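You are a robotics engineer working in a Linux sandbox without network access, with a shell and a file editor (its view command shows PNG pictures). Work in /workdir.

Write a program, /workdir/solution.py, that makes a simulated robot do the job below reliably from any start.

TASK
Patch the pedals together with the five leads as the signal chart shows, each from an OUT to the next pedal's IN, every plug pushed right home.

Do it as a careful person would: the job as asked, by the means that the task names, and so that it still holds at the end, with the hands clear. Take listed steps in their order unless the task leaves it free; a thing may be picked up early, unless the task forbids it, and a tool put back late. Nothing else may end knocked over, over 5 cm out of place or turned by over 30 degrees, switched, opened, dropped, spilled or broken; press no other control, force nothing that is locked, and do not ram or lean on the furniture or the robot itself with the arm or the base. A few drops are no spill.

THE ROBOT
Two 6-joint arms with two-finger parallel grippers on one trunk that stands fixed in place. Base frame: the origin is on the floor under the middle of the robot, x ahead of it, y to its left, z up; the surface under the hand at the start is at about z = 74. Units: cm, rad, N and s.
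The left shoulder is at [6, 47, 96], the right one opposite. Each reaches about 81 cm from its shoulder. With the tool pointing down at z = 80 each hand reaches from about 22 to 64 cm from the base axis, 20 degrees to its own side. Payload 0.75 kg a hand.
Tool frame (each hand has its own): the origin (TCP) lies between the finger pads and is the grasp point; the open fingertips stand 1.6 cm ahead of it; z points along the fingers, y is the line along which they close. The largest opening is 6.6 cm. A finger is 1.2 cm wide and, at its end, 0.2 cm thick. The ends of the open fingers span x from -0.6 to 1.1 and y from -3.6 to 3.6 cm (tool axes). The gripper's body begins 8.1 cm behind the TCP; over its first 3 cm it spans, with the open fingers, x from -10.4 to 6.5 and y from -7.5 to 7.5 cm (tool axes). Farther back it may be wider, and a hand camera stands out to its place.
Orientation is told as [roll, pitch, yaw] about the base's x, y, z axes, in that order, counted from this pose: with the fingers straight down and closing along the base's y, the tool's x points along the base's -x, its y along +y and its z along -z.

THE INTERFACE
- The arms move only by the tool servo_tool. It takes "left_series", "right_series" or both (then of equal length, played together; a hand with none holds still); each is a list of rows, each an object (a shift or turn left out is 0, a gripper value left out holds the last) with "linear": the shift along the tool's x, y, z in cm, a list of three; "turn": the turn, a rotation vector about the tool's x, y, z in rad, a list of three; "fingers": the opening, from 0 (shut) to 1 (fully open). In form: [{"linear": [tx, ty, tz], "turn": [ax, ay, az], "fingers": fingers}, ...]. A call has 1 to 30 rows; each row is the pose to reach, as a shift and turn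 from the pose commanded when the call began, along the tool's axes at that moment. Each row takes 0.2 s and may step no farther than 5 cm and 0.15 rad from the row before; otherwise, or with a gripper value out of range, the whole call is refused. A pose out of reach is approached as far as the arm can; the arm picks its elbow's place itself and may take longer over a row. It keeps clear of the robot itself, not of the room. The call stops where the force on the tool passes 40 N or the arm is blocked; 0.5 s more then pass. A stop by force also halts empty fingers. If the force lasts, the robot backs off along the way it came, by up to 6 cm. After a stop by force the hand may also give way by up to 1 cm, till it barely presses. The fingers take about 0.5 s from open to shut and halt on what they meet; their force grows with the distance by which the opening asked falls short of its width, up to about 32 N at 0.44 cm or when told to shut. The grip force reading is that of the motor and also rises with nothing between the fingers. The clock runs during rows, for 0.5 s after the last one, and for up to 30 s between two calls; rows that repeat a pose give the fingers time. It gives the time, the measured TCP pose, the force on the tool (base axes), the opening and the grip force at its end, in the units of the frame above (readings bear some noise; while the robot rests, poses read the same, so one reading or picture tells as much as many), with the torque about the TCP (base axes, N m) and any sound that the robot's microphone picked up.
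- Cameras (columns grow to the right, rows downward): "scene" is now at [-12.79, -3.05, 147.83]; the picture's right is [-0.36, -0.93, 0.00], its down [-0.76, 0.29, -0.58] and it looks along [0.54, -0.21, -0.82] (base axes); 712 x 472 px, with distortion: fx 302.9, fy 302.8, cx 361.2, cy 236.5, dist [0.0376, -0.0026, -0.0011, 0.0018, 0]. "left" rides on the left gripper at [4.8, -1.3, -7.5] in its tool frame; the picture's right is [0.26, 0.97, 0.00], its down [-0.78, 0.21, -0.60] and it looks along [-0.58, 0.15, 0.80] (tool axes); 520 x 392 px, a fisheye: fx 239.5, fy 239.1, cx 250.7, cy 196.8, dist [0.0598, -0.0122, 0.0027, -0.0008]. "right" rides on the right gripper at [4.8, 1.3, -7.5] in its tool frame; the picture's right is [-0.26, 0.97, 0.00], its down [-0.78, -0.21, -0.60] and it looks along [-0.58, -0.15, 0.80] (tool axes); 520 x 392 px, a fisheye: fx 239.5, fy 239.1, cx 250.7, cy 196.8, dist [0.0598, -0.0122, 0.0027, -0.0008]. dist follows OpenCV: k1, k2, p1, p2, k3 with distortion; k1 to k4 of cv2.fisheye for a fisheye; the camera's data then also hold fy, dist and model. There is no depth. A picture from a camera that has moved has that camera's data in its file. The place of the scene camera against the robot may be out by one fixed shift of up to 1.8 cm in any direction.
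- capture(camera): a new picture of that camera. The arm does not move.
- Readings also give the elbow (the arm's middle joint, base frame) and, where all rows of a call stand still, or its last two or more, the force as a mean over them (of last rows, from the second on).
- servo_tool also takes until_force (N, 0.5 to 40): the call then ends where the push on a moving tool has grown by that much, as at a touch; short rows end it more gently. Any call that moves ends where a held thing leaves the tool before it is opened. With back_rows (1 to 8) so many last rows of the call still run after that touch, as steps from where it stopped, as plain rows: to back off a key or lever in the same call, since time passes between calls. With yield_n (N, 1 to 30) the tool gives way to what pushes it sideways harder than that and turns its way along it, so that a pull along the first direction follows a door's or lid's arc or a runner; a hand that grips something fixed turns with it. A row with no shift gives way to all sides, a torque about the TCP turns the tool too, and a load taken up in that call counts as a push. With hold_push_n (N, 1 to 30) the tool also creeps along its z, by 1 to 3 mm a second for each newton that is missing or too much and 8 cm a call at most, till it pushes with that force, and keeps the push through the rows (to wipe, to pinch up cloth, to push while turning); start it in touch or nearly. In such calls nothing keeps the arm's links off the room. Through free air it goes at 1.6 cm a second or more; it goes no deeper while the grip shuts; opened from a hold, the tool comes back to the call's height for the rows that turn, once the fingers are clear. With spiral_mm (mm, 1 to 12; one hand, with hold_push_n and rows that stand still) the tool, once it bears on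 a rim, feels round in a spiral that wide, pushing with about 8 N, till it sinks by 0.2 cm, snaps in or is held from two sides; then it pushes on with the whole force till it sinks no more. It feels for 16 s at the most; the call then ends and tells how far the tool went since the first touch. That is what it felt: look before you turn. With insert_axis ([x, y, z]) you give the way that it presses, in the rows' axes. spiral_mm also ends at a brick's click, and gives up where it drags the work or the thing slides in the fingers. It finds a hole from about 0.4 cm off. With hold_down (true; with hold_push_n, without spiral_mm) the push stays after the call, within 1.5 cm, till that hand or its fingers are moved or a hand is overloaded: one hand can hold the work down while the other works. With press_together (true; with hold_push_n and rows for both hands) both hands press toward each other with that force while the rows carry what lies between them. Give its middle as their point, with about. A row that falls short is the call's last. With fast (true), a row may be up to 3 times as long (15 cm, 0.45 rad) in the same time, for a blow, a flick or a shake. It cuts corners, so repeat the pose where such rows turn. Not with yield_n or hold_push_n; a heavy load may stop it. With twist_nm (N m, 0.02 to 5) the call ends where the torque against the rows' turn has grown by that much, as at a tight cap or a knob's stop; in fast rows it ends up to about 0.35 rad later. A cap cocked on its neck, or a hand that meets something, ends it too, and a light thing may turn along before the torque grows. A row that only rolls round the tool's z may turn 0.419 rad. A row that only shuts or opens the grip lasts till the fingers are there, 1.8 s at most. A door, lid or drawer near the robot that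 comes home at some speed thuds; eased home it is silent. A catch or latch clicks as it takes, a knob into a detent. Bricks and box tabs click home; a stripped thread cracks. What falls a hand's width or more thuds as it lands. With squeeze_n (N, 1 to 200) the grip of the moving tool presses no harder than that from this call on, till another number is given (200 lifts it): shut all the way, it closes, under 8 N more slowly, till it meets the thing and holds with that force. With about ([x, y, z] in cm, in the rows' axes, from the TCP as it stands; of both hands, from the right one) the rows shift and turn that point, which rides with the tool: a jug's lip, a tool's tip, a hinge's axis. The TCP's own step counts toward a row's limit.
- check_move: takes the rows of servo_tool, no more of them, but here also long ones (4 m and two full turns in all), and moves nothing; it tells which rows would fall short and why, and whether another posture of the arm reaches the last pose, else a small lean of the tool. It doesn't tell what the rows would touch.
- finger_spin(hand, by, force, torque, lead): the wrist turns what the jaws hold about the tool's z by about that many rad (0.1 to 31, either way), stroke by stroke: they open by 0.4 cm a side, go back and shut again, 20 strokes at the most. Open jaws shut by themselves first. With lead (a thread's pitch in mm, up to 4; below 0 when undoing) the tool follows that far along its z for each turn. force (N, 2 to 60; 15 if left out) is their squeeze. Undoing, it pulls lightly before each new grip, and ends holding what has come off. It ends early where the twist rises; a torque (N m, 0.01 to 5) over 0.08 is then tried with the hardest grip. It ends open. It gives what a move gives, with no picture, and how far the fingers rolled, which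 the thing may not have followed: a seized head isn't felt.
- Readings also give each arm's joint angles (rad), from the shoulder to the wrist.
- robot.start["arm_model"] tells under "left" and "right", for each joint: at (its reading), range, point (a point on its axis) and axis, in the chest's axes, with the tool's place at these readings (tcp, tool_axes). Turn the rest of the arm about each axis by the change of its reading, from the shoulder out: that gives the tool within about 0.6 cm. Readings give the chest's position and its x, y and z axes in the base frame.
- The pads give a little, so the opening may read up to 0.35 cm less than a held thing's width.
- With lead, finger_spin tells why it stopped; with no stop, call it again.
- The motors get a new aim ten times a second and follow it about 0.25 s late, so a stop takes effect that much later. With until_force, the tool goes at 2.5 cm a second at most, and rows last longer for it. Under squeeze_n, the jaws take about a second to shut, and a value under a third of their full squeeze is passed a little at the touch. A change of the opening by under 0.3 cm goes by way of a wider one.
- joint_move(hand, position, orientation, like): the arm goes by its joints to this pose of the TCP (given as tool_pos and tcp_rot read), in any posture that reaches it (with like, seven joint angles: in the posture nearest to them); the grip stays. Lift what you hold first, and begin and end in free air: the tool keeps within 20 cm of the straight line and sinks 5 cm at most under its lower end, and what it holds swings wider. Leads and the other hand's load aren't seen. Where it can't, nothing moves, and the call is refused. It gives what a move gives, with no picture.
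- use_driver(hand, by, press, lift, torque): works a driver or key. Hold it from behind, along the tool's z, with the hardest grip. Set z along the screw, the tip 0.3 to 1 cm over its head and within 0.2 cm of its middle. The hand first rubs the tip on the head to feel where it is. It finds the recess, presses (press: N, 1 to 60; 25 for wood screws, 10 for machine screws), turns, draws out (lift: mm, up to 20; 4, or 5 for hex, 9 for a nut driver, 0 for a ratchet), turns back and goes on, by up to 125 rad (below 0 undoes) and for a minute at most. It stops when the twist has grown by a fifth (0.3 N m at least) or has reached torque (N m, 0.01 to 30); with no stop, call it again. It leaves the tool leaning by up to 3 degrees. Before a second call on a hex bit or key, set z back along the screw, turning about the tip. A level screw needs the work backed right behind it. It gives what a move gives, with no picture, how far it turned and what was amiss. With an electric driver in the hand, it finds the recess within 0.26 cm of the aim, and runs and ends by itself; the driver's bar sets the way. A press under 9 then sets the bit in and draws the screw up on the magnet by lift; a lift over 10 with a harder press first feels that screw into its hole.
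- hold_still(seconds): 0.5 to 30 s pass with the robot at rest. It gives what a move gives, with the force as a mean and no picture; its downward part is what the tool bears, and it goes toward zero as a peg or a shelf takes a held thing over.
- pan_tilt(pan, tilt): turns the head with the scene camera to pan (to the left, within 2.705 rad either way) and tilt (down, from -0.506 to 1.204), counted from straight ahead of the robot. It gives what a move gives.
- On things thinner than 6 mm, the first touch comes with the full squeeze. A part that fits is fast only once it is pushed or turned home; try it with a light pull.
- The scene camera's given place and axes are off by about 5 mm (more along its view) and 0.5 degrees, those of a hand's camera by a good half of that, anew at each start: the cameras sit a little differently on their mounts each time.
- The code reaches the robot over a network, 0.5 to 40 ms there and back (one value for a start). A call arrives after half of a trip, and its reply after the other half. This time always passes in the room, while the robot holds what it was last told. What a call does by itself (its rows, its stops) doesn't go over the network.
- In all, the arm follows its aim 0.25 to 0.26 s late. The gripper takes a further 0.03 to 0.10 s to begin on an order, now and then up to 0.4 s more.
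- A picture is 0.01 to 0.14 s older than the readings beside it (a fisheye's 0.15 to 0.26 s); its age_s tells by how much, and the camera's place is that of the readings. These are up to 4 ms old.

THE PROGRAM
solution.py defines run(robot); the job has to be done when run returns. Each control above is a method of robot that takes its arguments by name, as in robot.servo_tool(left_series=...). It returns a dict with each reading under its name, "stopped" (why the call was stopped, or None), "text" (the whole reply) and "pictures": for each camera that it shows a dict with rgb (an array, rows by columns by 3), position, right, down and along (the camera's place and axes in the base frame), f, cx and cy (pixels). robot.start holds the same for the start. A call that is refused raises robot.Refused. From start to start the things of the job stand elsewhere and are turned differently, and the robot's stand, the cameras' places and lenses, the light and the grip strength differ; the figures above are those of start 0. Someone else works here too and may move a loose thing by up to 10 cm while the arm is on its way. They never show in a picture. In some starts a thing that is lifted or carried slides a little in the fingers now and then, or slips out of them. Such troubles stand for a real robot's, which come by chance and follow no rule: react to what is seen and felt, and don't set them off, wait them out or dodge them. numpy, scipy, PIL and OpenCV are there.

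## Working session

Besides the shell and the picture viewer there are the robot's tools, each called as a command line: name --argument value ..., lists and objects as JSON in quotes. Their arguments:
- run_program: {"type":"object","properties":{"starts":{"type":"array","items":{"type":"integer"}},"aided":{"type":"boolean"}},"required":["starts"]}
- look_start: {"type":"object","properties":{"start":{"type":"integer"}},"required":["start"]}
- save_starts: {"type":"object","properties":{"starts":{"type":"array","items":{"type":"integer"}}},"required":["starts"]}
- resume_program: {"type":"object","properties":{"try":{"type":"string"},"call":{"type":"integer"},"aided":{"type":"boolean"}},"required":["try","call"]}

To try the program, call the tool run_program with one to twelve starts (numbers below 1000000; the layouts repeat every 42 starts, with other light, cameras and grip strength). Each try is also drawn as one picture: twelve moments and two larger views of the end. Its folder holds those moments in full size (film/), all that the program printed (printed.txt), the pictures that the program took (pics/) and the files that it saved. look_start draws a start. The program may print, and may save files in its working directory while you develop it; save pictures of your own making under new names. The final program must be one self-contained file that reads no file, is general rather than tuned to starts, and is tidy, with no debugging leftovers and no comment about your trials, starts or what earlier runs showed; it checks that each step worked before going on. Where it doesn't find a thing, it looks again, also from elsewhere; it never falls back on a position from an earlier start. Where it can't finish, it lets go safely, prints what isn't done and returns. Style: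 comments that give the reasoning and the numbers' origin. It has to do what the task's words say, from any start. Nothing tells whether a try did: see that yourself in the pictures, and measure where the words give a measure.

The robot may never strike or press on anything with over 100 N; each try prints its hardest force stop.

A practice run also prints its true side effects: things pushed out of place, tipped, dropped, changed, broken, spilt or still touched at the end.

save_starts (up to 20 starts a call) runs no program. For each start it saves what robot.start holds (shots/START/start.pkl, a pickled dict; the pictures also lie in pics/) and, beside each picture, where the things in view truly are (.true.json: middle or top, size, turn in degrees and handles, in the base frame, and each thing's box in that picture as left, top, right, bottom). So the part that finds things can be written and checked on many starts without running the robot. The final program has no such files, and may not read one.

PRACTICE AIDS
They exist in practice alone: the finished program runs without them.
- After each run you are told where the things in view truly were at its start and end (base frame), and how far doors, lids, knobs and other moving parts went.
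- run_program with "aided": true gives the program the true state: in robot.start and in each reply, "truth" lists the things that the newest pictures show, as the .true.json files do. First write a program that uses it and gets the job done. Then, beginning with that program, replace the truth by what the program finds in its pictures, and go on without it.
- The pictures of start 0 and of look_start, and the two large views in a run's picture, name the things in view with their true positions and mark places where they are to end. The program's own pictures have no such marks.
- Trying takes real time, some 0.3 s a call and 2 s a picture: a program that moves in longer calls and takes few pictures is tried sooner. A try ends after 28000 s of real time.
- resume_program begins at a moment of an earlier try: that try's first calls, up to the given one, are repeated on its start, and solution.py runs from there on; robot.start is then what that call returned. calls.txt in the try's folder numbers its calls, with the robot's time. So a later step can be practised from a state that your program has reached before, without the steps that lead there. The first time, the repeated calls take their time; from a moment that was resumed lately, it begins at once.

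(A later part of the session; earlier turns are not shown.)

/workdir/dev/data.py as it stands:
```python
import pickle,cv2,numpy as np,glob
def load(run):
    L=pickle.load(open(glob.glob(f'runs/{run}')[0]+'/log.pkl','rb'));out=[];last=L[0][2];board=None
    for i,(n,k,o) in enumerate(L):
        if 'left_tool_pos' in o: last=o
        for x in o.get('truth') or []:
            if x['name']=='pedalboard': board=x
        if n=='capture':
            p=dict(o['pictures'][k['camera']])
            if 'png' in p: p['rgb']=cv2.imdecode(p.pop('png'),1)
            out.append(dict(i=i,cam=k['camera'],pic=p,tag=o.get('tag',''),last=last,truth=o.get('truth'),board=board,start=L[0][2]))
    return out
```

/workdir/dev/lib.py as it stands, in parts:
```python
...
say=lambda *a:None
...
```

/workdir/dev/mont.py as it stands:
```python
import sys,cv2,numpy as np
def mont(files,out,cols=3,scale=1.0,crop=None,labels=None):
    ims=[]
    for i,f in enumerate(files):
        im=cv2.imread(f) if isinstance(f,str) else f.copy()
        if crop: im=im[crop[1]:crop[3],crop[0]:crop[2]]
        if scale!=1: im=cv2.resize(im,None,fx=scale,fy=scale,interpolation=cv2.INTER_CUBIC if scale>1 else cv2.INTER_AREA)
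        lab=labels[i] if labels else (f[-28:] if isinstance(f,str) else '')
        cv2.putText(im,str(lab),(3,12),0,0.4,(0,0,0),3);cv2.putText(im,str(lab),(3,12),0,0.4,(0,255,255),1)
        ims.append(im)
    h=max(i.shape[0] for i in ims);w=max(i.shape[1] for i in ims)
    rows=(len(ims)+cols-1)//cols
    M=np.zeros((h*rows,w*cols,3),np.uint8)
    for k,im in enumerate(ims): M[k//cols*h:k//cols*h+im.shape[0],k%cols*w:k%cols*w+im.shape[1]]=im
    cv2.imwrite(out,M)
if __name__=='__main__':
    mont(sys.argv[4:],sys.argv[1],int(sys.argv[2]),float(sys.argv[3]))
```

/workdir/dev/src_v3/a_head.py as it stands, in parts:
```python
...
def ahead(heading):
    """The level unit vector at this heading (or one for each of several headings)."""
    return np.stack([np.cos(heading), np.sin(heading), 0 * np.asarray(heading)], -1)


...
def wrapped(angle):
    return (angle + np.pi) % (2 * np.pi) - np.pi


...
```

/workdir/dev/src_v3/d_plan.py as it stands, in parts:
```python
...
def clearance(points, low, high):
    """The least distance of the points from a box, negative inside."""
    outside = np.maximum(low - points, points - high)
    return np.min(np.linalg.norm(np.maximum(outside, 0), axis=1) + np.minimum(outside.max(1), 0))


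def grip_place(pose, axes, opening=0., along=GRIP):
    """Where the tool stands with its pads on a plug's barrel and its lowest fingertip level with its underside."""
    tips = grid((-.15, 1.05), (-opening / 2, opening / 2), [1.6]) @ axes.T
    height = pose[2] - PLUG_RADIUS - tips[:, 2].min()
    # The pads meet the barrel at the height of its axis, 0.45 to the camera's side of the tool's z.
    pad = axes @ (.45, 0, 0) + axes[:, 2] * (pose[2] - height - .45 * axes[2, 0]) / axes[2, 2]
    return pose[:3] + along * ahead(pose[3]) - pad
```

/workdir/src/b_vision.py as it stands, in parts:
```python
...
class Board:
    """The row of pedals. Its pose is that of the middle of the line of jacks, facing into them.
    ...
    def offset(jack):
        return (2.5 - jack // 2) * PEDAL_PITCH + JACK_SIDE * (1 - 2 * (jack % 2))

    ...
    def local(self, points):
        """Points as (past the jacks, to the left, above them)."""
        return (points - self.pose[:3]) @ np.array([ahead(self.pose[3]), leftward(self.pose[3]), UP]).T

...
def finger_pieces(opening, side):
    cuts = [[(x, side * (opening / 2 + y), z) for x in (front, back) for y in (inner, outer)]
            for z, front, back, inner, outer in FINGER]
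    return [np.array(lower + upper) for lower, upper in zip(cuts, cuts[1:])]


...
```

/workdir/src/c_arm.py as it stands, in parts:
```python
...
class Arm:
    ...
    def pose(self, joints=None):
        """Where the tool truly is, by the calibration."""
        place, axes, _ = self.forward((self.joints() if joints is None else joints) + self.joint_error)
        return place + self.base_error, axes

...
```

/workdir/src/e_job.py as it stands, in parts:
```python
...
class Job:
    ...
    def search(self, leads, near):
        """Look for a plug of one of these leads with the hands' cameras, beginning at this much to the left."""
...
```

```bash
cd /workdir && cat > dev/t_surv2.py <<'EOF'
exec(open('/workdir/dev/lib.py').read())
S=pickle.load(open('tmp/surv0.pkl','rb'))+pickle.load(open('tmp/surv1.pkl','rb'))
rows=[]
for s in S:
    B=Board(s['board'],None)
    for lead,c in s['cands'].items():
        T=s['true'][lead]
        for q in T:
            m=[(sc,p) for p,sc in c if np.linalg.norm(p[:2]-q[:2])<1.3]
            sc=max([x[0] for x in m],default=0)
            rev=max([sc_ for p,sc_ in c if 2<np.linalg.norm(p[:2]-q[:2])<4.5],default=0)
            l=B.local(q[:3])
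            rows.append(('T',s['run'],s['i'],lead,sc,l[0],l[1],q[0],rev))
        for p,sc in c:
            if not any(np.linalg.norm(p[:2]-q[:2])<1.3 for q in T):
                l=B.local(p[:3]);cab=B.local(p[:3]-7*ahead(p[3]))
                rows.append(('F',s['run'],s['i'],lead,sc,l[0],l[1],p[0],cab[0]))
T=[r for r in rows if r[0]=='T'];F=[r for r in rows if r[0]=='F']
print(len(T),'true;',sum(r[4]<.6 for r in T),'below .6')
seen=set()
for r in T:
    key=(r[1],r[3],round(r[5]/2),round(r[6]/2))
    if r[4]<.62 and key not in seen: seen.add(key);print(*r[:4],'sc %.2f depth %.1f left %.1f x %.1f rev %.2f'%r[4:])
print('false, not white')
for b in (.45,.5,.52,.55,.6): print(b,sum(r[4]>b and r[3]!='white' for r in F),sum(r[4]>b and r[3]=='white' for r in F), 'near',sum(r[4]>b and r[3]!='white' and r[5]>-6 for r in F),sum(r[4]>b and r[3]=='white' and r[5]>-6 for r in F))
for r in F:
    key=(r[1],r[3],round(r[5]/2),round(r[6]/2))
    if r[4]>.52 and r[3]!='white' and key not in seen: seen.add(key);print(*r[:4],'sc %.2f depth %.1f left %.1f x %.1f cable %.1f'%r[4:])
EOF
python3 dev/t_surv2.py
```

```text
2317 true; 130 below .6
T 020_start73 28 green sc 0.00 depth -12.0 left -29.8 x 38.3 rev 0.00
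T 020_start73 84 blue sc 0.00 depth -17.4 left -23.9 x 32.9 rev 0.00
T 020_start73 143 green sc 0.00 depth -9.3 left -25.4 x 41.1 rev 0.00
T 020_start88 255 red sc 0.00 depth -8.0 left 16.6 x 36.2 rev 0.00
T 021_start134 28 red sc 0.00 depth 5.5 left 40.1 x 60.0 rev 0.00
T 021_start134 28 red sc 0.00 depth 6.7 left 35.0 x 61.4 rev 0.00
T 021_start67 87 red sc 0.00 depth -24.7 left 10.3 x 21.7 rev 0.52
T 021_start67 87 yellow sc 0.00 depth -6.5 left 7.1 x 40.0 rev 0.00
T 021_start88 359 red sc 0.00 depth -8.0 left 16.6 x 36.1 rev 0.00
T 022_start134 28 red sc 0.00 depth 5.5 left 40.1 x 60.1 rev 0.00
T 022_start134 28 red sc 0.00 depth 6.7 left 35.0 x 61.5 rev 0.00
T 022_start134 86 red sc 0.00 depth 3.1 left 39.9 x 60.0 rev 0.00
T 022_start134 86 red sc 0.00 depth 4.5 left 34.8 x 61.4 rev 0.00
T 022_start134 86 yellow sc 0.58 depth -10.0 left 13.9 x 46.8 rev 0.00
T 022_start134 174 red sc 0.00 depth 2.9 left 39.9 x 59.9 rev 0.00
T 022_start175 112 white sc 0.00 depth -23.3 left -23.7 x 18.6 rev 0.00
T 022_start179 81 white sc 0.54 depth -22.7 left -21.6 x 22.4 rev 0.00
T 022_start205 332 green sc 0.50 depth -5.7 left -23.1 x 42.4 rev 0.00
T 020_start67 127 yellow sc 0.00 depth -6.3 left 7.2 x 40.4 rev 0.00
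T 020_start75 87 red sc 0.00 depth -20.9 left 6.2 x 21.9 rev 0.00
T 020_start96 255 blue sc 0.57 depth -8.0 left 4.6 x 36.0 rev 0.00
T 021_start145 162 green sc 0.54 depth -11.1 left -23.4 x 40.9 rev 0.00
T 021_start96 256 blue sc 0.62 depth -9.5 left -0.3 x 34.2 rev 0.00
T 022_start162 574 red sc 0.00 depth -9.7 left 9.8 x 34.6 rev 0.00
T 022_start162 647 red sc 0.00 depth -8.4 left 11.2 x 34.7 rev 0.00
T 022_start178 28 red sc 0.00 depth -8.9 left 27.3 x 43.1 rev 0.00
T 022_start185 262 blue sc 0.00 depth -27.3 left 4.7 x 19.0 rev 0.00
T 022_start185 349 blue sc 0.00 depth -27.7 left 10.8 x 18.2 rev 0.00
T 022_start67 87 yellow sc 0.56 depth -3.3 left 12.7 x 43.1 rev 0.00
T 022_start67 87 yellow sc 0.00 depth -2.8 left 7.3 x 43.7 rev 0.00
T 022_start67 182 white sc 0.62 depth -9.0 left -10.8 x 37.8 rev 0.81
T 022_start67 229 white sc 0.00 depth -0.2 left -6.6 x 46.4 rev 0.57
T 022_start67 229 white sc 0.57 depth -1.0 left -10.1 x 45.8 rev 0.00
T 022_start67 361 white sc 0.00 depth -19.1 left -23.8 x 27.8 rev 0.00
T 022_start67 435 yellow sc 0.44 depth -3.5 left 13.1 x 43.3 rev 0.00
T 022_start67 435 white sc 0.00 depth -21.6 left -37.1 x 27.6 rev 0.00
T 022_start67 505 yellow sc 0.00 depth -3.7 left 7.8 x 43.7 rev 0.00
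false, not white
0.45 2418 2295 near 145 481
0.5 992 1877 near 55 417
0.52 564 1611 near 33 360
0.55 203 1203 near 8 270
0.6 40 591 near 2 145
F 020_start43 28 green sc 0.55 depth -21.9 left 52.9 x 24.4 cable -27.2
F 020_start43 82 blue sc 0.55 depth -18.3 left -16.9 x 24.8 cable -25.3
F 020_start43 91 blue sc 0.56 depth -18.8 left -17.3 x 24.3 cable -25.6
F 020_start49 28 yellow sc 0.53 depth -18.1 left 11.0 x 25.2 cable -24.5
F 020_start49 85 red sc 0.53 depth -18.0 left 20.2 x 25.4 cable -25.0
F 020_start49 131 yellow sc 0.52 depth -18.1 left 11.1 x 25.2 cable -24.5
F 020_start49 182 blue sc 0.59 depth -8.5 left 13.7 x 34.8 cable -1.5
F 020_start49 182 blue sc 0.55 depth -16.5 left 16.1 x 26.8 cable -11.6
F 020_start49 226 yellow sc 0.61 depth -17.9 left 6.8 x 25.2 cable -24.8
F 020_start62 28 red sc 0.53 depth -23.5 left 28.9 x 27.7 cable -30.4
F 020_start62 28 blue sc 0.54 depth -26.1 left 0.6 x 24.5 cable -31.6
F 020_start62 83 blue sc 0.58 depth -19.1 left 18.2 x 32.3 cable -12.3
F 020_start62 83 blue sc 0.53 depth -9.1 left 12.8 x 42.1 cable -3.1
F 020_start62 404 red sc 0.57 depth -25.5 left 22.9 x 26.1 cable -31.6
F 020_start73 28 red sc 0.55 depth -11.4 left 41.8 x 38.7 cable -8.5
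F 020_start73 28 blue sc 0.56 depth -15.8 left -2.6 x 34.4 cable -8.8
F 020_start73 28 blue sc 0.52 depth -25.3 left 1.2 x 24.9 cable -24.4
F 020_start73 28 green sc 0.81 depth -13.1 left -29.0 x 37.2 cable -19.1
F 020_start73 84 blue sc 0.78 depth -18.4 left -22.9 x 31.9 cable -21.1
F 020_start73 84 blue sc 0.56 depth -6.2 left -6.2 x 44.1 cable 0.6
F 020_start73 143 green sc 0.82 depth -10.4 left -24.6 x 40.0 cable -16.3
F 020_start73 189 green sc 0.57 depth -15.0 left -7.6 x 35.3 cable -21.3
F 020_start73 278 yellow sc 0.53 depth -11.4 left 18.3 x 38.7 cable -6.0
F 020_start73 363 red sc 0.53 depth -6.8 left 9.4 x 43.4 cable -2.2
F 020_start73 363 red sc 0.53 depth -11.2 left 8.1 x 39.0 cable -5.1
F 020_start88 28 red sc 0.55 depth -20.0 left 15.3 x 24.2 cable -25.6
F 020_start88 28 red sc 0.53 depth -15.5 left 21.8 x 28.7 cable -20.1
F 020_start88 28 yellow sc 0.53 depth -19.4 left 11.0 x 24.8 cable -25.5
F 020_start88 28 yellow sc 0.53 depth -19.4 left 7.8 x 24.7 cable -24.9
F 020_start88 28 blue sc 0.55 depth -19.6 left -3.3 x 24.4 cable -24.5
F 020_start88 81 red sc 0.53 depth -18.3 left 21.7 x 25.9 cable -12.3
F 020_start88 81 yellow sc 0.54 depth -19.3 left 11.0 x 24.8 cable -25.5
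F 020_start88 81 green sc 0.53 depth -15.3 left -45.4 x 28.5 cable -19.7
F 020_start88 168 red sc 0.52 depth -19.6 left 21.1 x 24.6 cable -24.6
F 020_start88 168 blue sc 0.58 depth -15.2 left -11.1 x 28.8 cable -12.1
F 020_start88 255 yellow sc 0.55 depth -5.0 left 16.8 x 39.2 cable 1.9
F 020_start88 298 blue sc 0.56 depth -15.2 left -11.0 x 28.8 cable -12.2
F 020_start88 348 blue sc 0.58 depth -20.8 left 14.3 x 23.3 cable -18.8
F 020_start88 348 blue sc 0.55 depth -16.7 left 16.8 x 27.5 cable -23.0
F 020_start88 348 blue sc 0.54 depth -6.6 left 12.4 x 37.6 cable 0.4
F 020_start88 435 red sc 0.57 depth -12.4 left -0.4 x 31.7 cable -19.2
F 020_start88 578 red sc 0.54 depth -13.2 left -1.4 x 30.8 cable -19.7
F 020_start88 656 red sc 0.53 depth -10.9 left 7.7 x 33.3 cable -6.1
F 020_start95 28 red sc 0.54 depth -22.0 left 21.6 x 24.2 cable -28.8
F 020_start95 28 red sc 0.53 depth -21.9 left 27.5 x 24.6 cable -28.6
F 020_start95 74 yellow sc 0.53 depth -13.3 left 21.7 x 32.8 cable -9.9
F 020_start95 229 blue sc 0.52 depth -22.6 left -11.8 x 21.3 cable -15.8
F 021_start134 28 red sc 0.56 depth -31.4 left -48.8 x 25.8 cable -33.9
F 021_start134 159 blue sc 0.54 depth -27.3 left 13.2 x 28.0 cable -32.6
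F 021_start134 336 blue sc 0.54 depth -5.9 left 11.8 x 49.4 cable 0.6
F 021_start144 28 blue sc 0.54 depth -22.3 left 13.4 x 29.7 cable -28.2
F 021_start144 71 red sc 0.53 depth -12.0 left 47.1 x 40.3 cable -5.4
F 021_start144 248 red sc 0.53 depth -3.7 left 40.2 x 48.5 cable 0.8
F 021_start162 33 red sc 0.60 depth -16.5 left -51.8 x 24.6 cable -21.4
F 021_start162 256 blue sc 0.53 depth -6.4 left -3.2 x 35.6 cable 0.4
F 021_start162 359 red sc 0.67 depth 13.0 left -57.2 x 54.1 cable 11.6
F 021_start162 359 red sc 0.55 depth 12.9 left -51.5 x 54.0 cable 10.5
F 021_start166 28 red sc 0.54 depth -29.3 left 19.5 x 23.7 cable -25.4
F 021_start166 28 red sc 0.52 depth -20.5 left 22.9 x 32.5 cable -13.9
F 021_start166 28 blue sc 0.56 depth -15.0 left -12.9 x 36.7 cable -12.6
F 021_start166 127 blue sc 0.56 depth -24.0 left -17.4 x 27.5 cable -28.7
F 021_start166 175 red sc 0.55 depth -24.1 left 16.2 x 28.8 cable -28.4
F 021_start166 175 yellow sc 0.55 depth -16.6 left -1.9 x 35.5 cable -10.7
F 021_start166 267 blue sc 0.55 depth -16.3 left 13.7 x 36.5 cable -22.4
F 021_start166 267 blue sc 0.54 depth -6.1 left 11.6 x 46.5 cable 0.3
F 021_start166 310 red sc 0.53 depth -29.6 left 16.9 x 23.3 cable -26.3
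F 021_start166 352 red sc 0.53 depth -29.6 left 17.0 x 23.3 cable -26.0
F 021_start67 87 red sc 0.55 depth -5.4 left 17.1 x 40.8 cable 0.5
F 021_start88 33 red sc 0.56 depth -19.7 left 15.3 x 24.4 cable -25.4
F 021_start88 33 yellow sc 0.54 depth -19.5 left 7.8 x 24.5 cable -24.9
F 021_start88 33 yellow sc 0.53 depth -19.3 left 11.1 x 24.8 cable -25.4
F 021_start88 33 blue sc 0.54 depth -19.7 left -3.3 x 24.2 cable -24.6
F 021_start88 33 green sc 0.52 depth -15.4 left -45.2 x 28.3 cable -19.6
F 021_start88 87 red sc 0.53 depth -15.6 left 21.9 x 28.5 cable -20.1
F 021_start88 87 red sc 0.52 depth -19.6 left 21.1 x 24.5 cable -24.6
F 021_start88 87 blue sc 0.52 depth -15.0 left -10.7 x 28.9 cable -12.0
F 021_start88 135 blue sc 0.56 depth -15.4 left -11.3 x 28.5 cable -13.0
F 021_start88 180 yellow sc 0.54 depth -17.2 left 21.0 x 27.0 cable -10.6
F 021_start88 272 blue sc 0.57 depth -16.3 left 17.3 x 27.8 cable -22.7
F 021_start88 272 blue sc 0.55 depth -6.5 left 12.5 x 37.6 cable 0.4
F 021_start88 359 red sc 0.52 depth -18.5 left 21.7 x 25.7 cable -12.7
F 021_start88 446 red sc 0.54 depth -12.6 left -0.3 x 31.4 cable -19.5
F 021_start88 465 red sc 0.53 depth -12.9 left 7.6 x 31.2 cable -8.6
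F 022_start134 28 red sc 0.54 depth -31.4 left -48.6 x 25.9 cable -33.5
F 022_start134 86 red sc 0.54 depth -30.6 left -50.1 x 25.8 cable -32.3
F 022_start134 86 blue sc 0.57 depth -7.6 left 13.5 x 49.2 cable -0.6
F 022_start134 174 red sc 0.53 depth -31.2 left -49.9 x 25.7 cable -32.9
F 022_start170 28 red sc 0.58 depth -29.7 left 29.1 x 23.6 cable -26.1
F 022_start170 28 red sc 0.58 depth -29.7 left 34.9 x 23.7 cable -26.3
F 022_start170 28 red sc 0.52 depth -20.6 left 32.0 x 32.7 cable -27.0
F 022_start170 28 yellow sc 0.53 depth -29.3 left 11.6 x 23.3 cable -26.4
F 022_start170 28 yellow sc 0.52 depth -29.0 left 5.6 x 23.4 cable -26.1
F 022_start170 147 blue sc 0.52 depth -26.8 left -6.8 x 25.2 cable -32.1
F 022_start170 197 yellow sc 0.52 depth -29.0 left 5.5 x 23.4 cable -26.0
F 022_start170 197 blue sc 0.56 depth -5.6 left 11.2 x 47.0 cable 0.4
F 022_start170 241 red sc 0.59 depth -29.7 left 29.0 x 23.6 cable -26.0
F 022_start170 374 yellow sc 0.54 depth -5.6 left 3.8 x 46.8 cable 0.6
F 022_start175 33 yellow sc 0.52 depth -16.7 left 11.2 x 25.3 cable -23.1
F 022_start175 33 blue sc 0.53 depth -17.1 left -1.5 x 24.9 cable -11.0
F 022_start175 112 blue sc 0.60 depth -17.3 left -3.8 x 24.7 cable -11.8
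F 022_start175 200 red sc 0.53 depth -17.6 left 14.0 x 24.5 cable -24.5
F 022_start175 200 yellow sc 0.53 depth -3.6 left -19.9 x 38.3 cable 0.7
F 022_start175 200 blue sc 0.53 depth -16.4 left -9.9 x 25.6 cable -10.8
F 022_start179 28 red sc 0.55 depth -24.1 left 28.9 x 23.3 cable -21.6
F 022_start179 81 blue sc 0.54 depth -21.7 left -12.0 x 23.8 cable -27.2
F 022_start179 156 blue sc 0.54 depth -21.3 left -4.5 x 24.6 cable -26.4
F 022_start179 245 blue sc 0.53 depth -16.4 left -10.0 x 29.3 cable -23.2
F 022_start179 287 yellow sc 0.61 depth -17.4 left 19.7 x 29.5 cable -22.9
F 022_start179 287 yellow sc 0.54 depth -13.0 left 22.0 x 34.0 cable -11.2
F 022_start179 382 blue sc 0.59 depth -19.5 left 13.3 x 27.2 cable -12.5
F 022_start179 382 blue sc 0.53 depth -9.7 left 13.7 x 37.0 cable -2.8
F 022_start188 82 blue sc 0.53 depth -14.4 left 16.2 x 36.9 cable -10.6
F 022_start188 97 blue sc 0.53 depth -5.8 left 13.4 x 45.4 cable -12.6
F 022_start188 455 red sc 0.53 depth -5.8 left 8.1 x 45.3 cable 0.3
F 022_start205 154 blue sc 0.53 depth -19.9 left 15.0 x 27.7 cable -12.9
F 022_start205 242 red sc 0.53 depth -6.9 left 17.5 x 40.8 cable -0.3
F 020_start44 33 red sc 0.54 depth -29.4 left 35.8 x 23.3 cable -27.2
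F 020_start44 33 blue sc 0.65 depth -27.0 left -3.7 x 25.0 cable -33.1
F 020_start44 87 blue sc 0.57 depth -8.5 left -5.7 x 43.5 cable -13.3
F 020_start44 87 blue sc 0.56 depth -21.7 left 1.1 x 30.4 cable -25.7
F 020_start44 87 blue sc 0.55 depth -5.8 left -2.0 x 46.2 cable 0.8
F 020_start44 352 yellow sc 0.54 depth -14.8 left -2.0 x 37.2 cable -21.1
F 020_start44 352 yellow sc 0.52 depth -7.2 left 4.2 x 45.0 cable -1.9
F 020_start44 398 red sc 0.52 depth -29.3 left 29.6 x 23.2 cable -26.1
F 020_start59 28 red sc 0.55 depth -18.7 left 45.3 x 23.4 cable -16.7
F 020_start59 28 red sc 0.54 depth -22.5 left -53.6 x 25.3 cable -28.1
F 020_start59 167 red sc 0.53 depth -4.8 left 8.0 x 39.4 cable -0.8
F 020_start59 312 blue sc 0.57 depth -13.3 left 0.8 x 31.3 cable -20.3
F 020_start59 361 blue sc 0.53 depth -17.6 left 16.0 x 26.2 cable -22.9
F 020_start59 361 blue sc 0.53 depth -6.0 left 11.5 x 38.1 cable 0.4
F 020_start59 361 blue sc 0.53 depth -12.4 left 13.5 x 31.5 cable -17.1
F 020_start67 286 blue sc 0.53 depth -24.6 left -13.2 x 22.8 cable -26.5
F 020_start75 28 yellow sc 0.54 depth -18.5 left 12.5 x 24.1 cable -25.3
F 020_start75 28 blue sc 0.52 depth -18.2 left 5.1 x 24.6 cable -23.7
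F 020_start75 87 red sc 0.54 depth -6.6 left 23.5 x 35.9 cable -0.7
F 020_start75 87 red sc 0.53 depth -11.2 left 24.5 x 31.3 cable -7.0
F 020_start75 87 red sc 0.53 depth -17.2 left 26.2 x 25.2 cable -23.3
F 020_start75 87 yellow sc 0.54 depth -17.8 left 13.4 x 24.9 cable -24.7
F 020_start75 134 blue sc 0.54 depth -18.0 left 4.9 x 24.8 cable -23.6
F 020_start75 183 blue sc 0.53 depth -15.6 left -0.9 x 27.4 cable -8.6
F 020_start75 268 blue sc 0.56 depth -7.0 left 12.0 x 35.7 cable -0.2
F 020_start75 356 green sc 0.54 depth -6.9 left -13.0 x 36.3 cable -0.0
F 020_start75 356 green sc 0.54 depth -17.8 left -8.7 x 25.3 cable -23.3
F 020_start90 28 red sc 0.53 depth -26.9 left 37.5 x 23.5 cable -24.5
F 020_start90 28 red sc 0.52 depth -22.9 left 36.0 x 27.4 cable -20.8
F 020_start90 78 blue sc 0.55 depth -18.7 left 15.1 x 31.0 cable -11.8
F 020_start90 78 blue sc 0.54 depth -6.0 left 12.7 x 43.7 cable 0.5
F 020_start96 255 yellow sc 0.52 depth -7.9 left 4.8 x 36.1 cable -3.0
F 020_start96 314 red sc 0.52 depth -20.8 left 16.8 x 25.4 cable -27.8
F 020_start96 362 blue sc 0.53 depth -6.3 left 12.0 x 39.6 cable 0.4
F 020_start96 362 blue sc 0.53 depth -17.9 left 16.6 x 28.2 cable -23.4
F 021_start141 33 red sc 0.55 depth -16.3 left 29.0 x 35.1 cable -13.7
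F 021_start141 33 red sc 0.53 depth -22.9 left 37.6 x 28.3 cable -17.1
F 021_start141 77 red sc 0.53 depth -23.2 left 37.7 x 28.1 cable -17.2
F 021_start141 77 yellow sc 0.56 depth -10.9 left 3.9 x 40.9 cable -8.1
F 021_start141 77 blue sc 0.59 depth -19.4 left 1.6 x 32.5 cable -26.2
F 021_start141 119 red sc 0.55 depth -16.4 left 29.0 x 35.1 cable -13.8
F 021_start141 161 blue sc 0.55 depth -5.5 left 12.2 x 46.1 cable 0.5
F 021_start141 161 blue sc 0.55 depth -18.1 left 16.2 x 33.5 cable -23.0
F 021_start141 248 red sc 0.54 depth -6.9 left 17.8 x 44.7 cable -0.3
F 021_start145 75 blue sc 0.52 depth -20.7 left 11.8 x 30.6 cable -16.0
F 021_start145 334 red sc 0.52 depth -2.9 left 39.9 x 47.8 cable 1.6
F 021_start165 28 blue sc 0.58 depth -21.6 left -12.7 x 29.4 cable -28.3
F 021_start165 28 blue sc 0.52 depth -25.6 left -8.9 x 25.3 cable -22.5
F 021_start165 76 yellow sc 0.65 depth -17.3 left 20.3 x 33.6 cable -10.8
F 021_start165 76 yellow sc 0.56 depth -8.5 left 18.9 x 42.4 cable -5.5
F 021_start165 170 blue sc 0.59 depth -19.1 left 14.7 x 31.8 cable -12.3
F 021_start165 257 red sc 0.55 depth -4.1 left 8.7 x 46.9 cable -1.4
F 021_start165 257 red sc 0.54 depth -6.6 left 7.9 x 44.3 cable -0.1
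F 021_start43 28 blue sc 0.52 depth -21.9 left -6.5 x 21.7 cable -15.6
F 021_start43 28 green sc 0.54 depth -22.4 left 52.8 x 24.1 cable -27.1
F 021_start43 84 blue sc 0.59 depth -16.5 left -21.5 x 26.4 cable -22.8
F 021_start43 129 blue sc 0.55 depth -14.9 left -10.4 x 28.5 cable -21.0
F 021_start43 173 blue sc 0.56 depth -17.2 left -21.6 x 25.7 cable -22.8
F 021_start43 173 blue sc 0.53 depth -16.3 left -13.3 x 27.0 cable -18.4
F 021_start43 173 green sc 0.55 depth -14.5 left -9.8 x 28.9 cable -21.0
F 021_start43 260 red sc 0.52 depth -20.1 left 24.5 x 25.0 cable -26.7
F 021_start43 260 yellow sc 0.61 depth -10.6 left 0.3 x 33.3 cable -7.8
F 021_start43 352 blue sc 0.56 depth -15.7 left 13.9 x 28.9 cable -21.8
F 021_start43 352 blue sc 0.53 depth -6.2 left 12.4 x 38.3 cable -0.1
F 021_start73 28 red sc 0.55 depth -12.9 left 36.3 x 37.5 cable -8.9
F 021_start73 28 red sc 0.55 depth -11.3 left 41.7 x 39.1 cable -8.6
F 021_start73 28 red sc 0.54 depth -22.8 left 38.6 x 27.6 cable -16.1
F 021_start73 28 blue sc 0.55 depth -15.9 left -2.9 x 34.5 cable -9.0
F 021_start73 79 blue sc 0.54 depth -23.6 left -5.5 x 26.8 cable -26.8
F 021_start73 179 blue sc 0.59 depth -6.1 left -12.1 x 44.3 cable 0.7
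F 021_start73 179 blue sc 0.58 depth -15.6 left -8.1 x 34.8 cable -21.9
F 021_start73 179 blue sc 0.53 depth -21.8 left -10.9 x 28.6 cable -22.1
F 021_start73 356 red sc 0.52 depth -11.8 left 7.9 x 38.6 cable -6.0
F 021_start73 356 red sc 0.52 depth -8.5 left 8.8 x 41.9 cable -3.4
F 021_start96 347 blue sc 0.53 depth -12.8 left 13.5 x 31.0 cable -17.1
F 021_start96 347 blue sc 0.53 depth -18.1 left 15.9 x 25.8 cable -23.0
F 022_start162 28 red sc 0.60 depth -16.5 left -51.8 x 24.7 cable -21.4
F 022_start162 254 blue sc 0.53 depth -6.5 left -3.2 x 35.5 cable 0.3
F 022_start162 297 red sc 0.52 depth 12.6 left -51.4 x 53.8 cable 9.2
F 022_start162 390 red sc 0.66 depth 12.9 left -57.2 x 54.0 cable 11.5
F 022_start162 621 red sc 0.52 depth -8.6 left -0.7 x 35.0 cable -1.6
F 022_start174 28 red sc 0.54 depth -26.8 left 30.9 x 24.3 cable -22.8
F 022_start174 28 red sc 0.53 depth -26.4 left 37.3 x 24.9 cable -24.1
F 022_start174 28 yellow sc 0.53 depth -26.6 left 14.8 x 24.3 cable -22.0
F 022_start174 78 blue sc 0.58 depth -18.3 left 14.4 x 32.6 cable -11.3
F 022_start174 78 blue sc 0.54 depth -19.9 left 12.5 x 31.0 cable -19.2
F 022_start174 78 blue sc 0.53 depth -6.0 left 12.6 x 44.9 cable 0.5
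F 022_start174 124 red sc 0.56 depth -27.0 left 31.1 x 24.2 cable -23.0
F 022_start174 178 red sc 0.53 depth -21.9 left 35.3 x 29.3 cable -19.2
F 022_start174 252 yellow sc 0.53 depth -27.2 left 16.8 x 24.3 cable -22.8
F 022_start174 303 red sc 0.56 depth -26.6 left 33.2 x 24.3 cable -22.8
F 022_start174 303 red sc 0.55 depth -25.5 left 39.2 x 25.0 cable -23.5
F 022_start174 349 red sc 0.52 depth -17.1 left 34.9 x 33.6 cable -23.9
F 022_start174 349 yellow sc 0.52 depth -27.3 left 17.3 x 24.3 cable -23.0
F 022_start174 393 red sc 0.52 depth -17.0 left 34.8 x 33.8 cable -23.7
F 022_start174 479 red sc 0.53 depth -5.6 left 8.4 x 46.5 cable 0.3
F 022_start178 70 yellow sc 0.65 depth -8.2 left 1.7 x 43.0 cable -1.5
F 022_start178 154 blue sc 0.57 depth -19.4 left 14.1 x 32.2 cable -12.4
F 022_start178 264 red sc 0.56 depth -12.9 left -0.9 x 38.2 cable -19.2
F 022_start185 28 red sc 0.61 depth -19.6 left 44.9 x 24.5 cable -14.1
F 022_start185 28 red sc 0.58 depth -20.0 left 39.0 x 24.4 cable -14.9
F 022_start185 28 red sc 0.55 depth -21.9 left -53.7 x 27.5 cable -25.9
F 022_start185 81 blue sc 0.52 depth -17.1 left -10.9 x 30.0 cable -24.0
F 022_start185 81 green sc 0.53 depth -17.7 left -24.3 x 30.1 cable -16.9
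F 022_start185 262 blue sc 0.59 depth -15.9 left -11.6 x 31.3 cable -14.6
F 022_start185 349 blue sc 0.52 depth -20.4 left -7.6 x 26.6 cable -17.7
F 022_start185 466 red sc 0.60 depth -20.0 left 39.0 x 24.4 cable -14.9
F 022_start185 466 blue sc 0.61 depth -18.9 left -4.2 x 27.8 cable -19.8
F 022_start185 554 red sc 0.53 depth -21.3 left 8.2 x 24.8 cable -16.1
F 022_start201 79 blue sc 0.52 depth -11.6 left 15.2 x 31.3 cable -17.5
F 022_start201 79 blue sc 0.52 depth -5.5 left 17.4 x 37.4 cable 0.0
F 022_start201 359 red sc 0.54 depth -13.2 left 13.6 x 29.8 cable -20.2
```

```bash
cd /workdir && cat > dev/t_crowd.py <<'EOF'
exec(open('/workdir/dev/lib.py').read())
import re
FP=np.vstack([np.linspace(piece[:4],piece[4:],6).reshape(-1,3) for side in (1,-1) for opening in (0,1.4,2.8) for piece in finger_pieces(opening,side)])
rows=[]
for run in sorted(sum((glob.glob(f'runs/{r}_*') for r in sys.argv[1:]),[])):
    L=pickle.load(open(run+'/log.pkl','rb'));seated={};cur=None
    for l in open(run+'/say.txt'):
        w=l.split()
        if len(w)>3 and w[1]=='RESULT': seated[int(w[3])]=w[2]
        if len(w)>3 and w[1]=='low':
            i=int(w[0]);n=L[i][2]['notes'][0];pose=np.array(re.search(r'\[(.*?)\]',l).group(1).split(),float)
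            B=Board(n['board'],None);axes=n['pose'][1];place=grip_place(pose,axes)
            loc=B.local(place+FP@axes.T)
            g=[min([clearance(loc-(0,B.offset(j),0),(-ln,-.65,-.65),(0,.65,.65)) for j in seated],default=9) for ln in (4.5,5.5,6.5)]
            gb=min(clearance(loc,(-.3,-28.5,-5),(11.8,28.5,3.2)),9)
            cur=[run[5:],i,n['tag'],g,gb,B.local(pose[:3])[0],wrapped(pose[3]-B.pose[3])]
        if len(w)>3 and w[1]=='touch' and cur: rows.append(cur+[float(w[2])-float(w[4])]);cur=None
print(len(rows))
for r in sorted(rows,key=lambda r:min(r[3][2],r[4])):
    if min(r[3][2],r[4])<.6 or r[-1]>.35: print(*r[:3],np.round(r[3],1),'board %.1f depth %.1f head %.1f touch %+.2f'%tuple(r[4:]))
EOF
python3 dev/t_crowd.py 020 021 022 | head -60
```

```text
369
022_start162 629 low red [-0.3 -0.3 -0.3] board -0.7 depth -2.5 head 2.1 touch +2.31
022_start162 614 low red [-0.3 -0.3 -0.3] board -0.6 depth -2.8 head 2.1 touch +2.59
022_start162 598 low red [-0.4 -0.4 -0.4] board -0.6 depth -3.0 head 2.2 touch +1.82
022_start67 535 low yellow [ 0.4 -0.5 -0.5] board 4.2 depth -3.9 head 0.0 touch +1.25
022_start67 554 low yellow [ 0.4 -0.4 -0.5] board 4.2 depth -3.9 head 0.0 touch +1.94
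022_start67 566 low yellow [ 0.5 -0.4 -0.5] board 4.2 depth -3.9 head 0.0 touch +1.59
022_start67 602 low yellow [ 0.4 -0.5 -0.5] board 4.2 depth -3.9 head 0.0 touch +1.42
022_start67 614 low yellow [ 0.4 -0.5 -0.5] board 4.2 depth -3.8 head 0.0 touch +1.66
022_start67 590 low yellow [ 0.5 -0.4 -0.4] board 4.2 depth -3.9 head 0.0 touch +1.60
022_start67 523 low yellow [ 0.4 -0.4 -0.4] board 4.2 depth -3.9 head 0.0 touch +1.73
022_start67 499 low yellow [ 0.  -0.4 -0.4] board 3.8 depth -3.5 head 0.1 touch +2.03
022_start67 578 low yellow [ 0.4 -0.4 -0.4] board 4.2 depth -3.8 head 0.0 touch +1.63
022_start67 511 low yellow [ 0.4 -0.4 -0.4] board 4.2 depth -3.8 head 0.0 touch +1.75
022_start67 487 low yellow [ 0.1 -0.4 -0.4] board 3.9 depth -3.5 head 0.1 touch +1.85
022_start67 339 low white [-0.3 -0.4 -0.4] board -0.3 depth -3.4 head 2.5 touch +0.15
022_start67 324 low yellow [-0.3 -0.3 -0.3] board 2.9 depth -2.7 head 0.1 touch +3.00
022_start205 382 low green [ 1.7  0.7 -0.2] board 5.8 depth -5.7 head -0.1 touch +0.25
020_start44 138 low white [ 1.3  0.6 -0.1] board 3.7 depth -6.5 head -0.8 touch +0.05
021_start96 353 low blue [1.8 0.8 0.1] board 5.8 depth -8.1 head -0.7 touch +0.06
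020_start90 271 low green [0.2 0.2 0.2] board 0.9 depth -4.2 head -1.0 touch +0.06
020_start49 362 low yellow [2.1 1.3 0.5] board 3.4 depth -5.8 head -0.5 touch -0.02
021_start88 452 low red [0.9 0.8 0.6] board 4.3 depth -8.5 head 1.4 touch +0.36
021_start162 352 low yellow [5.2 4.2 3.3] board 9.0 depth -12.2 head 0.9 touch +0.92
022_start175 231 low white [8.3 7.4 6.5] board 9.0 depth -16.0 head 1.3 touch +0.40
021_start67 98 low red [15.  14.  13.1] board 9.0 depth -25.0 head 3.1 touch +0.82
022_start175 321 low white [19.5 18.8 18.2] board 9.0 depth -23.4 head -1.5 touch +1.70
022_start188 88 low blue [15.6 14.9 14.2] board 9.0 depth -18.1 head -0.8 touch +0.64
```

```bash
cd /workdir && python3 dev/t_hoist2.py 021 022 | cut -c1-150; diff <(sed -n '/def hoist/,/def lay_down/p' dev/src_v3/e_job.py) <(sed -n '/def hoist/,/def lay_down/p' src/e_job.py)
```

```text
021_start165 blu  3 -28.1 -22.1 z 4.5 t  8 | -20.6 -13.0 z 5.0 t 10 | -19.6 -17.4 z 0.7 t 90 | -17.8 -16.9 z 0.6 t 90 h -0.91] 0.78
021_start165 whi  7 -26.7  -3.7 z 6.1 t  5 | -22.5 -10.7 z 5.6 t  4 | -10.6 -17.5 z 0.6 t 90 | -13.8 -16.3 z 0.7 t 90 h -1.15] 0.82
021_start166 whi 10 -12.1   6.2 z 6.3 t 17 | -18.9  11.2 z 5.8 t 11 |  -7.2  15.3 z 0.7 t 88 |  -7.2  14.5 z 0.6 t 90 h 0.62] 0.84
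021_start166 blu  3 -16.3 -28.0 z 5.8 t 19 | -25.4 -11.0 z 5.4 t  6 | -18.0 -20.9 z 0.7 t 90 | -17.3 -19.9 z 0.6 t 90 h -1.47] 0.83
021_start43 whi  7 -22.9  -3.9 z 4.5 t  3 | -20.6  -7.9 z 4.6 t  3 | -18.3  -9.3 z 2.5 t 46 | -15.3  -8.4 z 0.7 t 83 h -0.51] 0.74
021_start43 blu  3 -15.3 -26.5 z 3.4 t 16 | -24.1 -11.9 z 4.8 t  7 | -20.4 -20.3 z 0.7 t 90 | -19.6 -19.9 z 0.6 t 90 h -1.55] 0.79
021_start67 red  2 -25.2  -2.9 z 5.5 t  8 | -22.2 -10.2 z 5.0 t  4 | -23.4  -8.9 z 0.7 t 82 | -24.7  -5.3 z 0.7 t 83 h 2.93] 0.78
021_start73 blu  8 -21.4  11.3 z 5.0 t  2 | -21.4 -15.7 z 4.7 t  6 |  -8.5 -13.2 z 0.7 t 87 | -10.0 -13.7 z 0.7 t 90 h -0.9 ] 0.83
021_start73 yel  2 -23.3 -14.3 z 6.5 t  6 | -21.2 -10.1 z 5.7 t  6 |  -8.2 -11.3 z 0.6 t 90 | -11.6 -13.5 z 0.6 t 90 h -0.98] 0.81
021_start73 whi  3 -31.8 -22.3 z 5.9 t  3 | -21.7  -9.9 z 5.7 t  5 |  -9.4 -19.0 z 0.6 t 90 | -13.9 -17.4 z 0.7 t 90 h -1.16] 0.78
021_start88 whi  7 -21.8  -6.2 z 6.1 t  9 | -22.5  -8.8 z 5.9 t  3 | -19.5 -14.4 z 2.3 t 51 | -16.5 -15.6 z 0.6 t 90 h -1.3 ] 0.81
021_start88 blu  3 -24.8 -20.6 z 4.2 t  5 | -22.6 -10.9 z 4.9 t  4 | -20.0 -13.7 z 2.2 t 54 | -16.5 -15.0 z 0.7 t 90 h -1.29] 0.87
021_start96 yel  5 -24.3   3.2 z 5.8 t  5 | -22.5  11.5 z 6.2 t  6 | -16.9  12.4 z 2.3 t 51 | -11.2  13.0 z 0.7 t 90 h 0.86] 0.82
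021_start96 blu  3 -25.2  -6.1 z 4.8 t  4 | -22.6 -10.2 z 4.7 t  3 | -18.8 -14.1 z 2.4 t 49 |  -8.3 -11.8 z 0.7 t 90 h -0.67] 0.88
022_start170 whi 10 -16.1  14.7 z 5.4 t  9 | -23.6  19.0 z 5.7 t  7 | -23.9  14.2 z 0.7 t 91 | -23.7  14.1 z 0.7 t 91 h 1.38] 0.81
022_start170 blu  3 -27.9 -18.4 z 5.4 t  9 | -19.0 -14.5 z 4.4 t  6 | -21.1 -18.5 z 0.6 t 90 | -20.1 -18.4 z 0.6 t 90 h -1.61] 0.83
022_start174 whi  8 -28.3  -3.4 z 4.8 t  4 | -23.5 -17.5 z 5.4 t  6 | -22.1 -17.9 z 0.7 t 88 | -21.1 -18.3 z 0.7 t 87 h -1.5 ] 0.71
022_start174 gre 10 -28.9   6.2 z 5.6 t  5 | -22.7  18.2 z 4.6 t  5 | -22.1  17.9 z 0.7 t 90 | -21.1  17.9 z 0.7 t 90 h 1.72] 0.79
022_start175 whi  7 -20.8  -2.4 z 5.0 t 12 | -23.3 -18.4 z 5.1 t  6 | -23.3 -17.3 z 0.7 t 91 | -23.3 -17.3 z 0.7 t 91 h -1.43] 0.54
022_start179 whi  7 -23.7  -4.3 z 5.7 t  5 | -22.3 -17.0 z 5.8 t  4 | -23.1 -15.3 z 0.7 t 91 | -22.7 -15.2 z 0.8 t 89 h -1.35] 0.74
022_start179 blu  3 -26.7 -22.6 z 5.4 t  7 | -22.7 -19.6 z 5.2 t  7 | -22.2 -19.8 z 0.6 t 90 | -21.3 -19.7 z 0.6 t 90 h -1.69] 0.81
022_start185 whi  7 -19.2   0.3 z 5.0 t  7 | -20.8 -14.8 z 5.3 t  4 | -18.7 -17.1 z 0.6 t 90 | -18.1 -17.1 z 0.6 t 90 h -1.32] 0.81
022_start185 blu  5 ? | -16.3  18.5 z 2.6 t 43 | -18.4  16.5 z 0.7 t 90 | -11.2  15.3 z 0.6 t 90 h 0.78] 0.8
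022_start185 blu  5 -16.6   3.1 z 6.0 t 14 | -22.6  12.9 z 5.7 t 15 | -19.4  10.2 z 0.6 t 90 | -18.7   9.9 z 0.7 t 87 h 1.4 ] 0.79
022_start188 blu  3 -17.4 -15.7 z 3.5 t 10 | -18.3 -15.8 z 3.5 t  6 | -18.2 -14.4 z 0.7 t 86 | -18.2 -14.4 z 0.7 t 87 h -0.84] 0.69
022_start188 whi 10 -18.8  21.6 z 6.9 t  4 | -23.6  15.8 z 6.6 t  2 | -15.0  10.5 z 0.7 t 84 | -14.2   9.8 z 0.6 t 90 h 1.76] 0.82
022_start201 red  3 -18.1   8.5 z 3.5 t 10 | -20.2 -17.8 z 3.8 t  5 | -20.1 -18.7 z 0.6 t 90 | -19.5 -18.8 z 0.6 t 90 h -1.43] 0.66
022_start201 yel  4 -24.6   8.2 z 5.3 t  5 | -21.4  17.1 z 5.6 t  6 | -21.4  16.5 z 0.7 t 90 | -20.5  16.4 z 0.7 t 90 h 1.56] 0.66
022_start67 red  4 -29.0   5.4 z 5.6 t  5 | -20.2  15.6 z 5.2 t  4 | -18.2  18.4 z 0.6 t 90 | -17.8  17.9 z 0.6 t 90 h 1.3 ] 0.69
022_start67 blu  3 -19.7 -19.8 z 3.5 t 11 | -19.5 -16.6 z 3.5 t  2 | -20.0 -17.7 z 0.7 t 87 | -19.9 -17.6 z 0.7 t 89 h -1.38] 0.73
022_start67 whi 10 -15.0  13.9 z 8.9 t  5 |  -5.0  16.7 z 7.4 t  4 |  -6.5  16.1 z 1.6 t 65 |  -8.8  18.8 z 1.1 t 76 h 3.19] 0.72
022_start67 whi 10  -6.3   9.0 z 8.1 t  7 | -22.6 -16.2 z 7.8 t  3 | -20.3 -16.9 z 0.6 t 90 | -19.4 -16.8 z 0.6 t 90 h -1.64] 0.78
3c3
<         grip, arm, spot = self.grip, self.grip.arm, self.board.plug(jack, -9, 9.5 * side)
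---
>         grip, arm = self.grip, self.grip.arm
6,7c6,7
<             leans = [(roll, grip.tool_for(np.r_[pose[:2], height, pose[3]], -arm.side * roll)) for roll in span(0, .9, .15)]
<             return min(leans, key=lambda lean: arm.strain(*lean[1], 54) + 5 * lean[0] ** 2)[1]
---
>             leans = {roll: grip.tool_for(np.r_[pose[:2], height, pose[3]], -arm.side * roll) for roll in span(0, .9, .15)}
>             return leans[min(leans, key=lambda roll: arm.strain(*leans[roll], 54) + 5 * roll ** 2)]
13c13
<         self.carry(*over(spot, top), speed=2)
---
>         self.carry(*over(self.board.plug(jack, -8, 16 * side), top), speed=2)
15c15,18
<         self.carry(*over(spot, 85), via=[over(spot, 102), over(spot, 92)], speed=2)
---
>         # The tail plug lands on its tip. Drawn toward the jack then, it lies down pointing away from the cable.
>         down = [over(self.board.plug(jack, -8, aside * side), height)
>                 for aside, height in ((15, top - 2), (8, top - 8), (6, 94), (6, 85))]
>         self.carry(*down[-1], via=down[:-1], speed=2)
```

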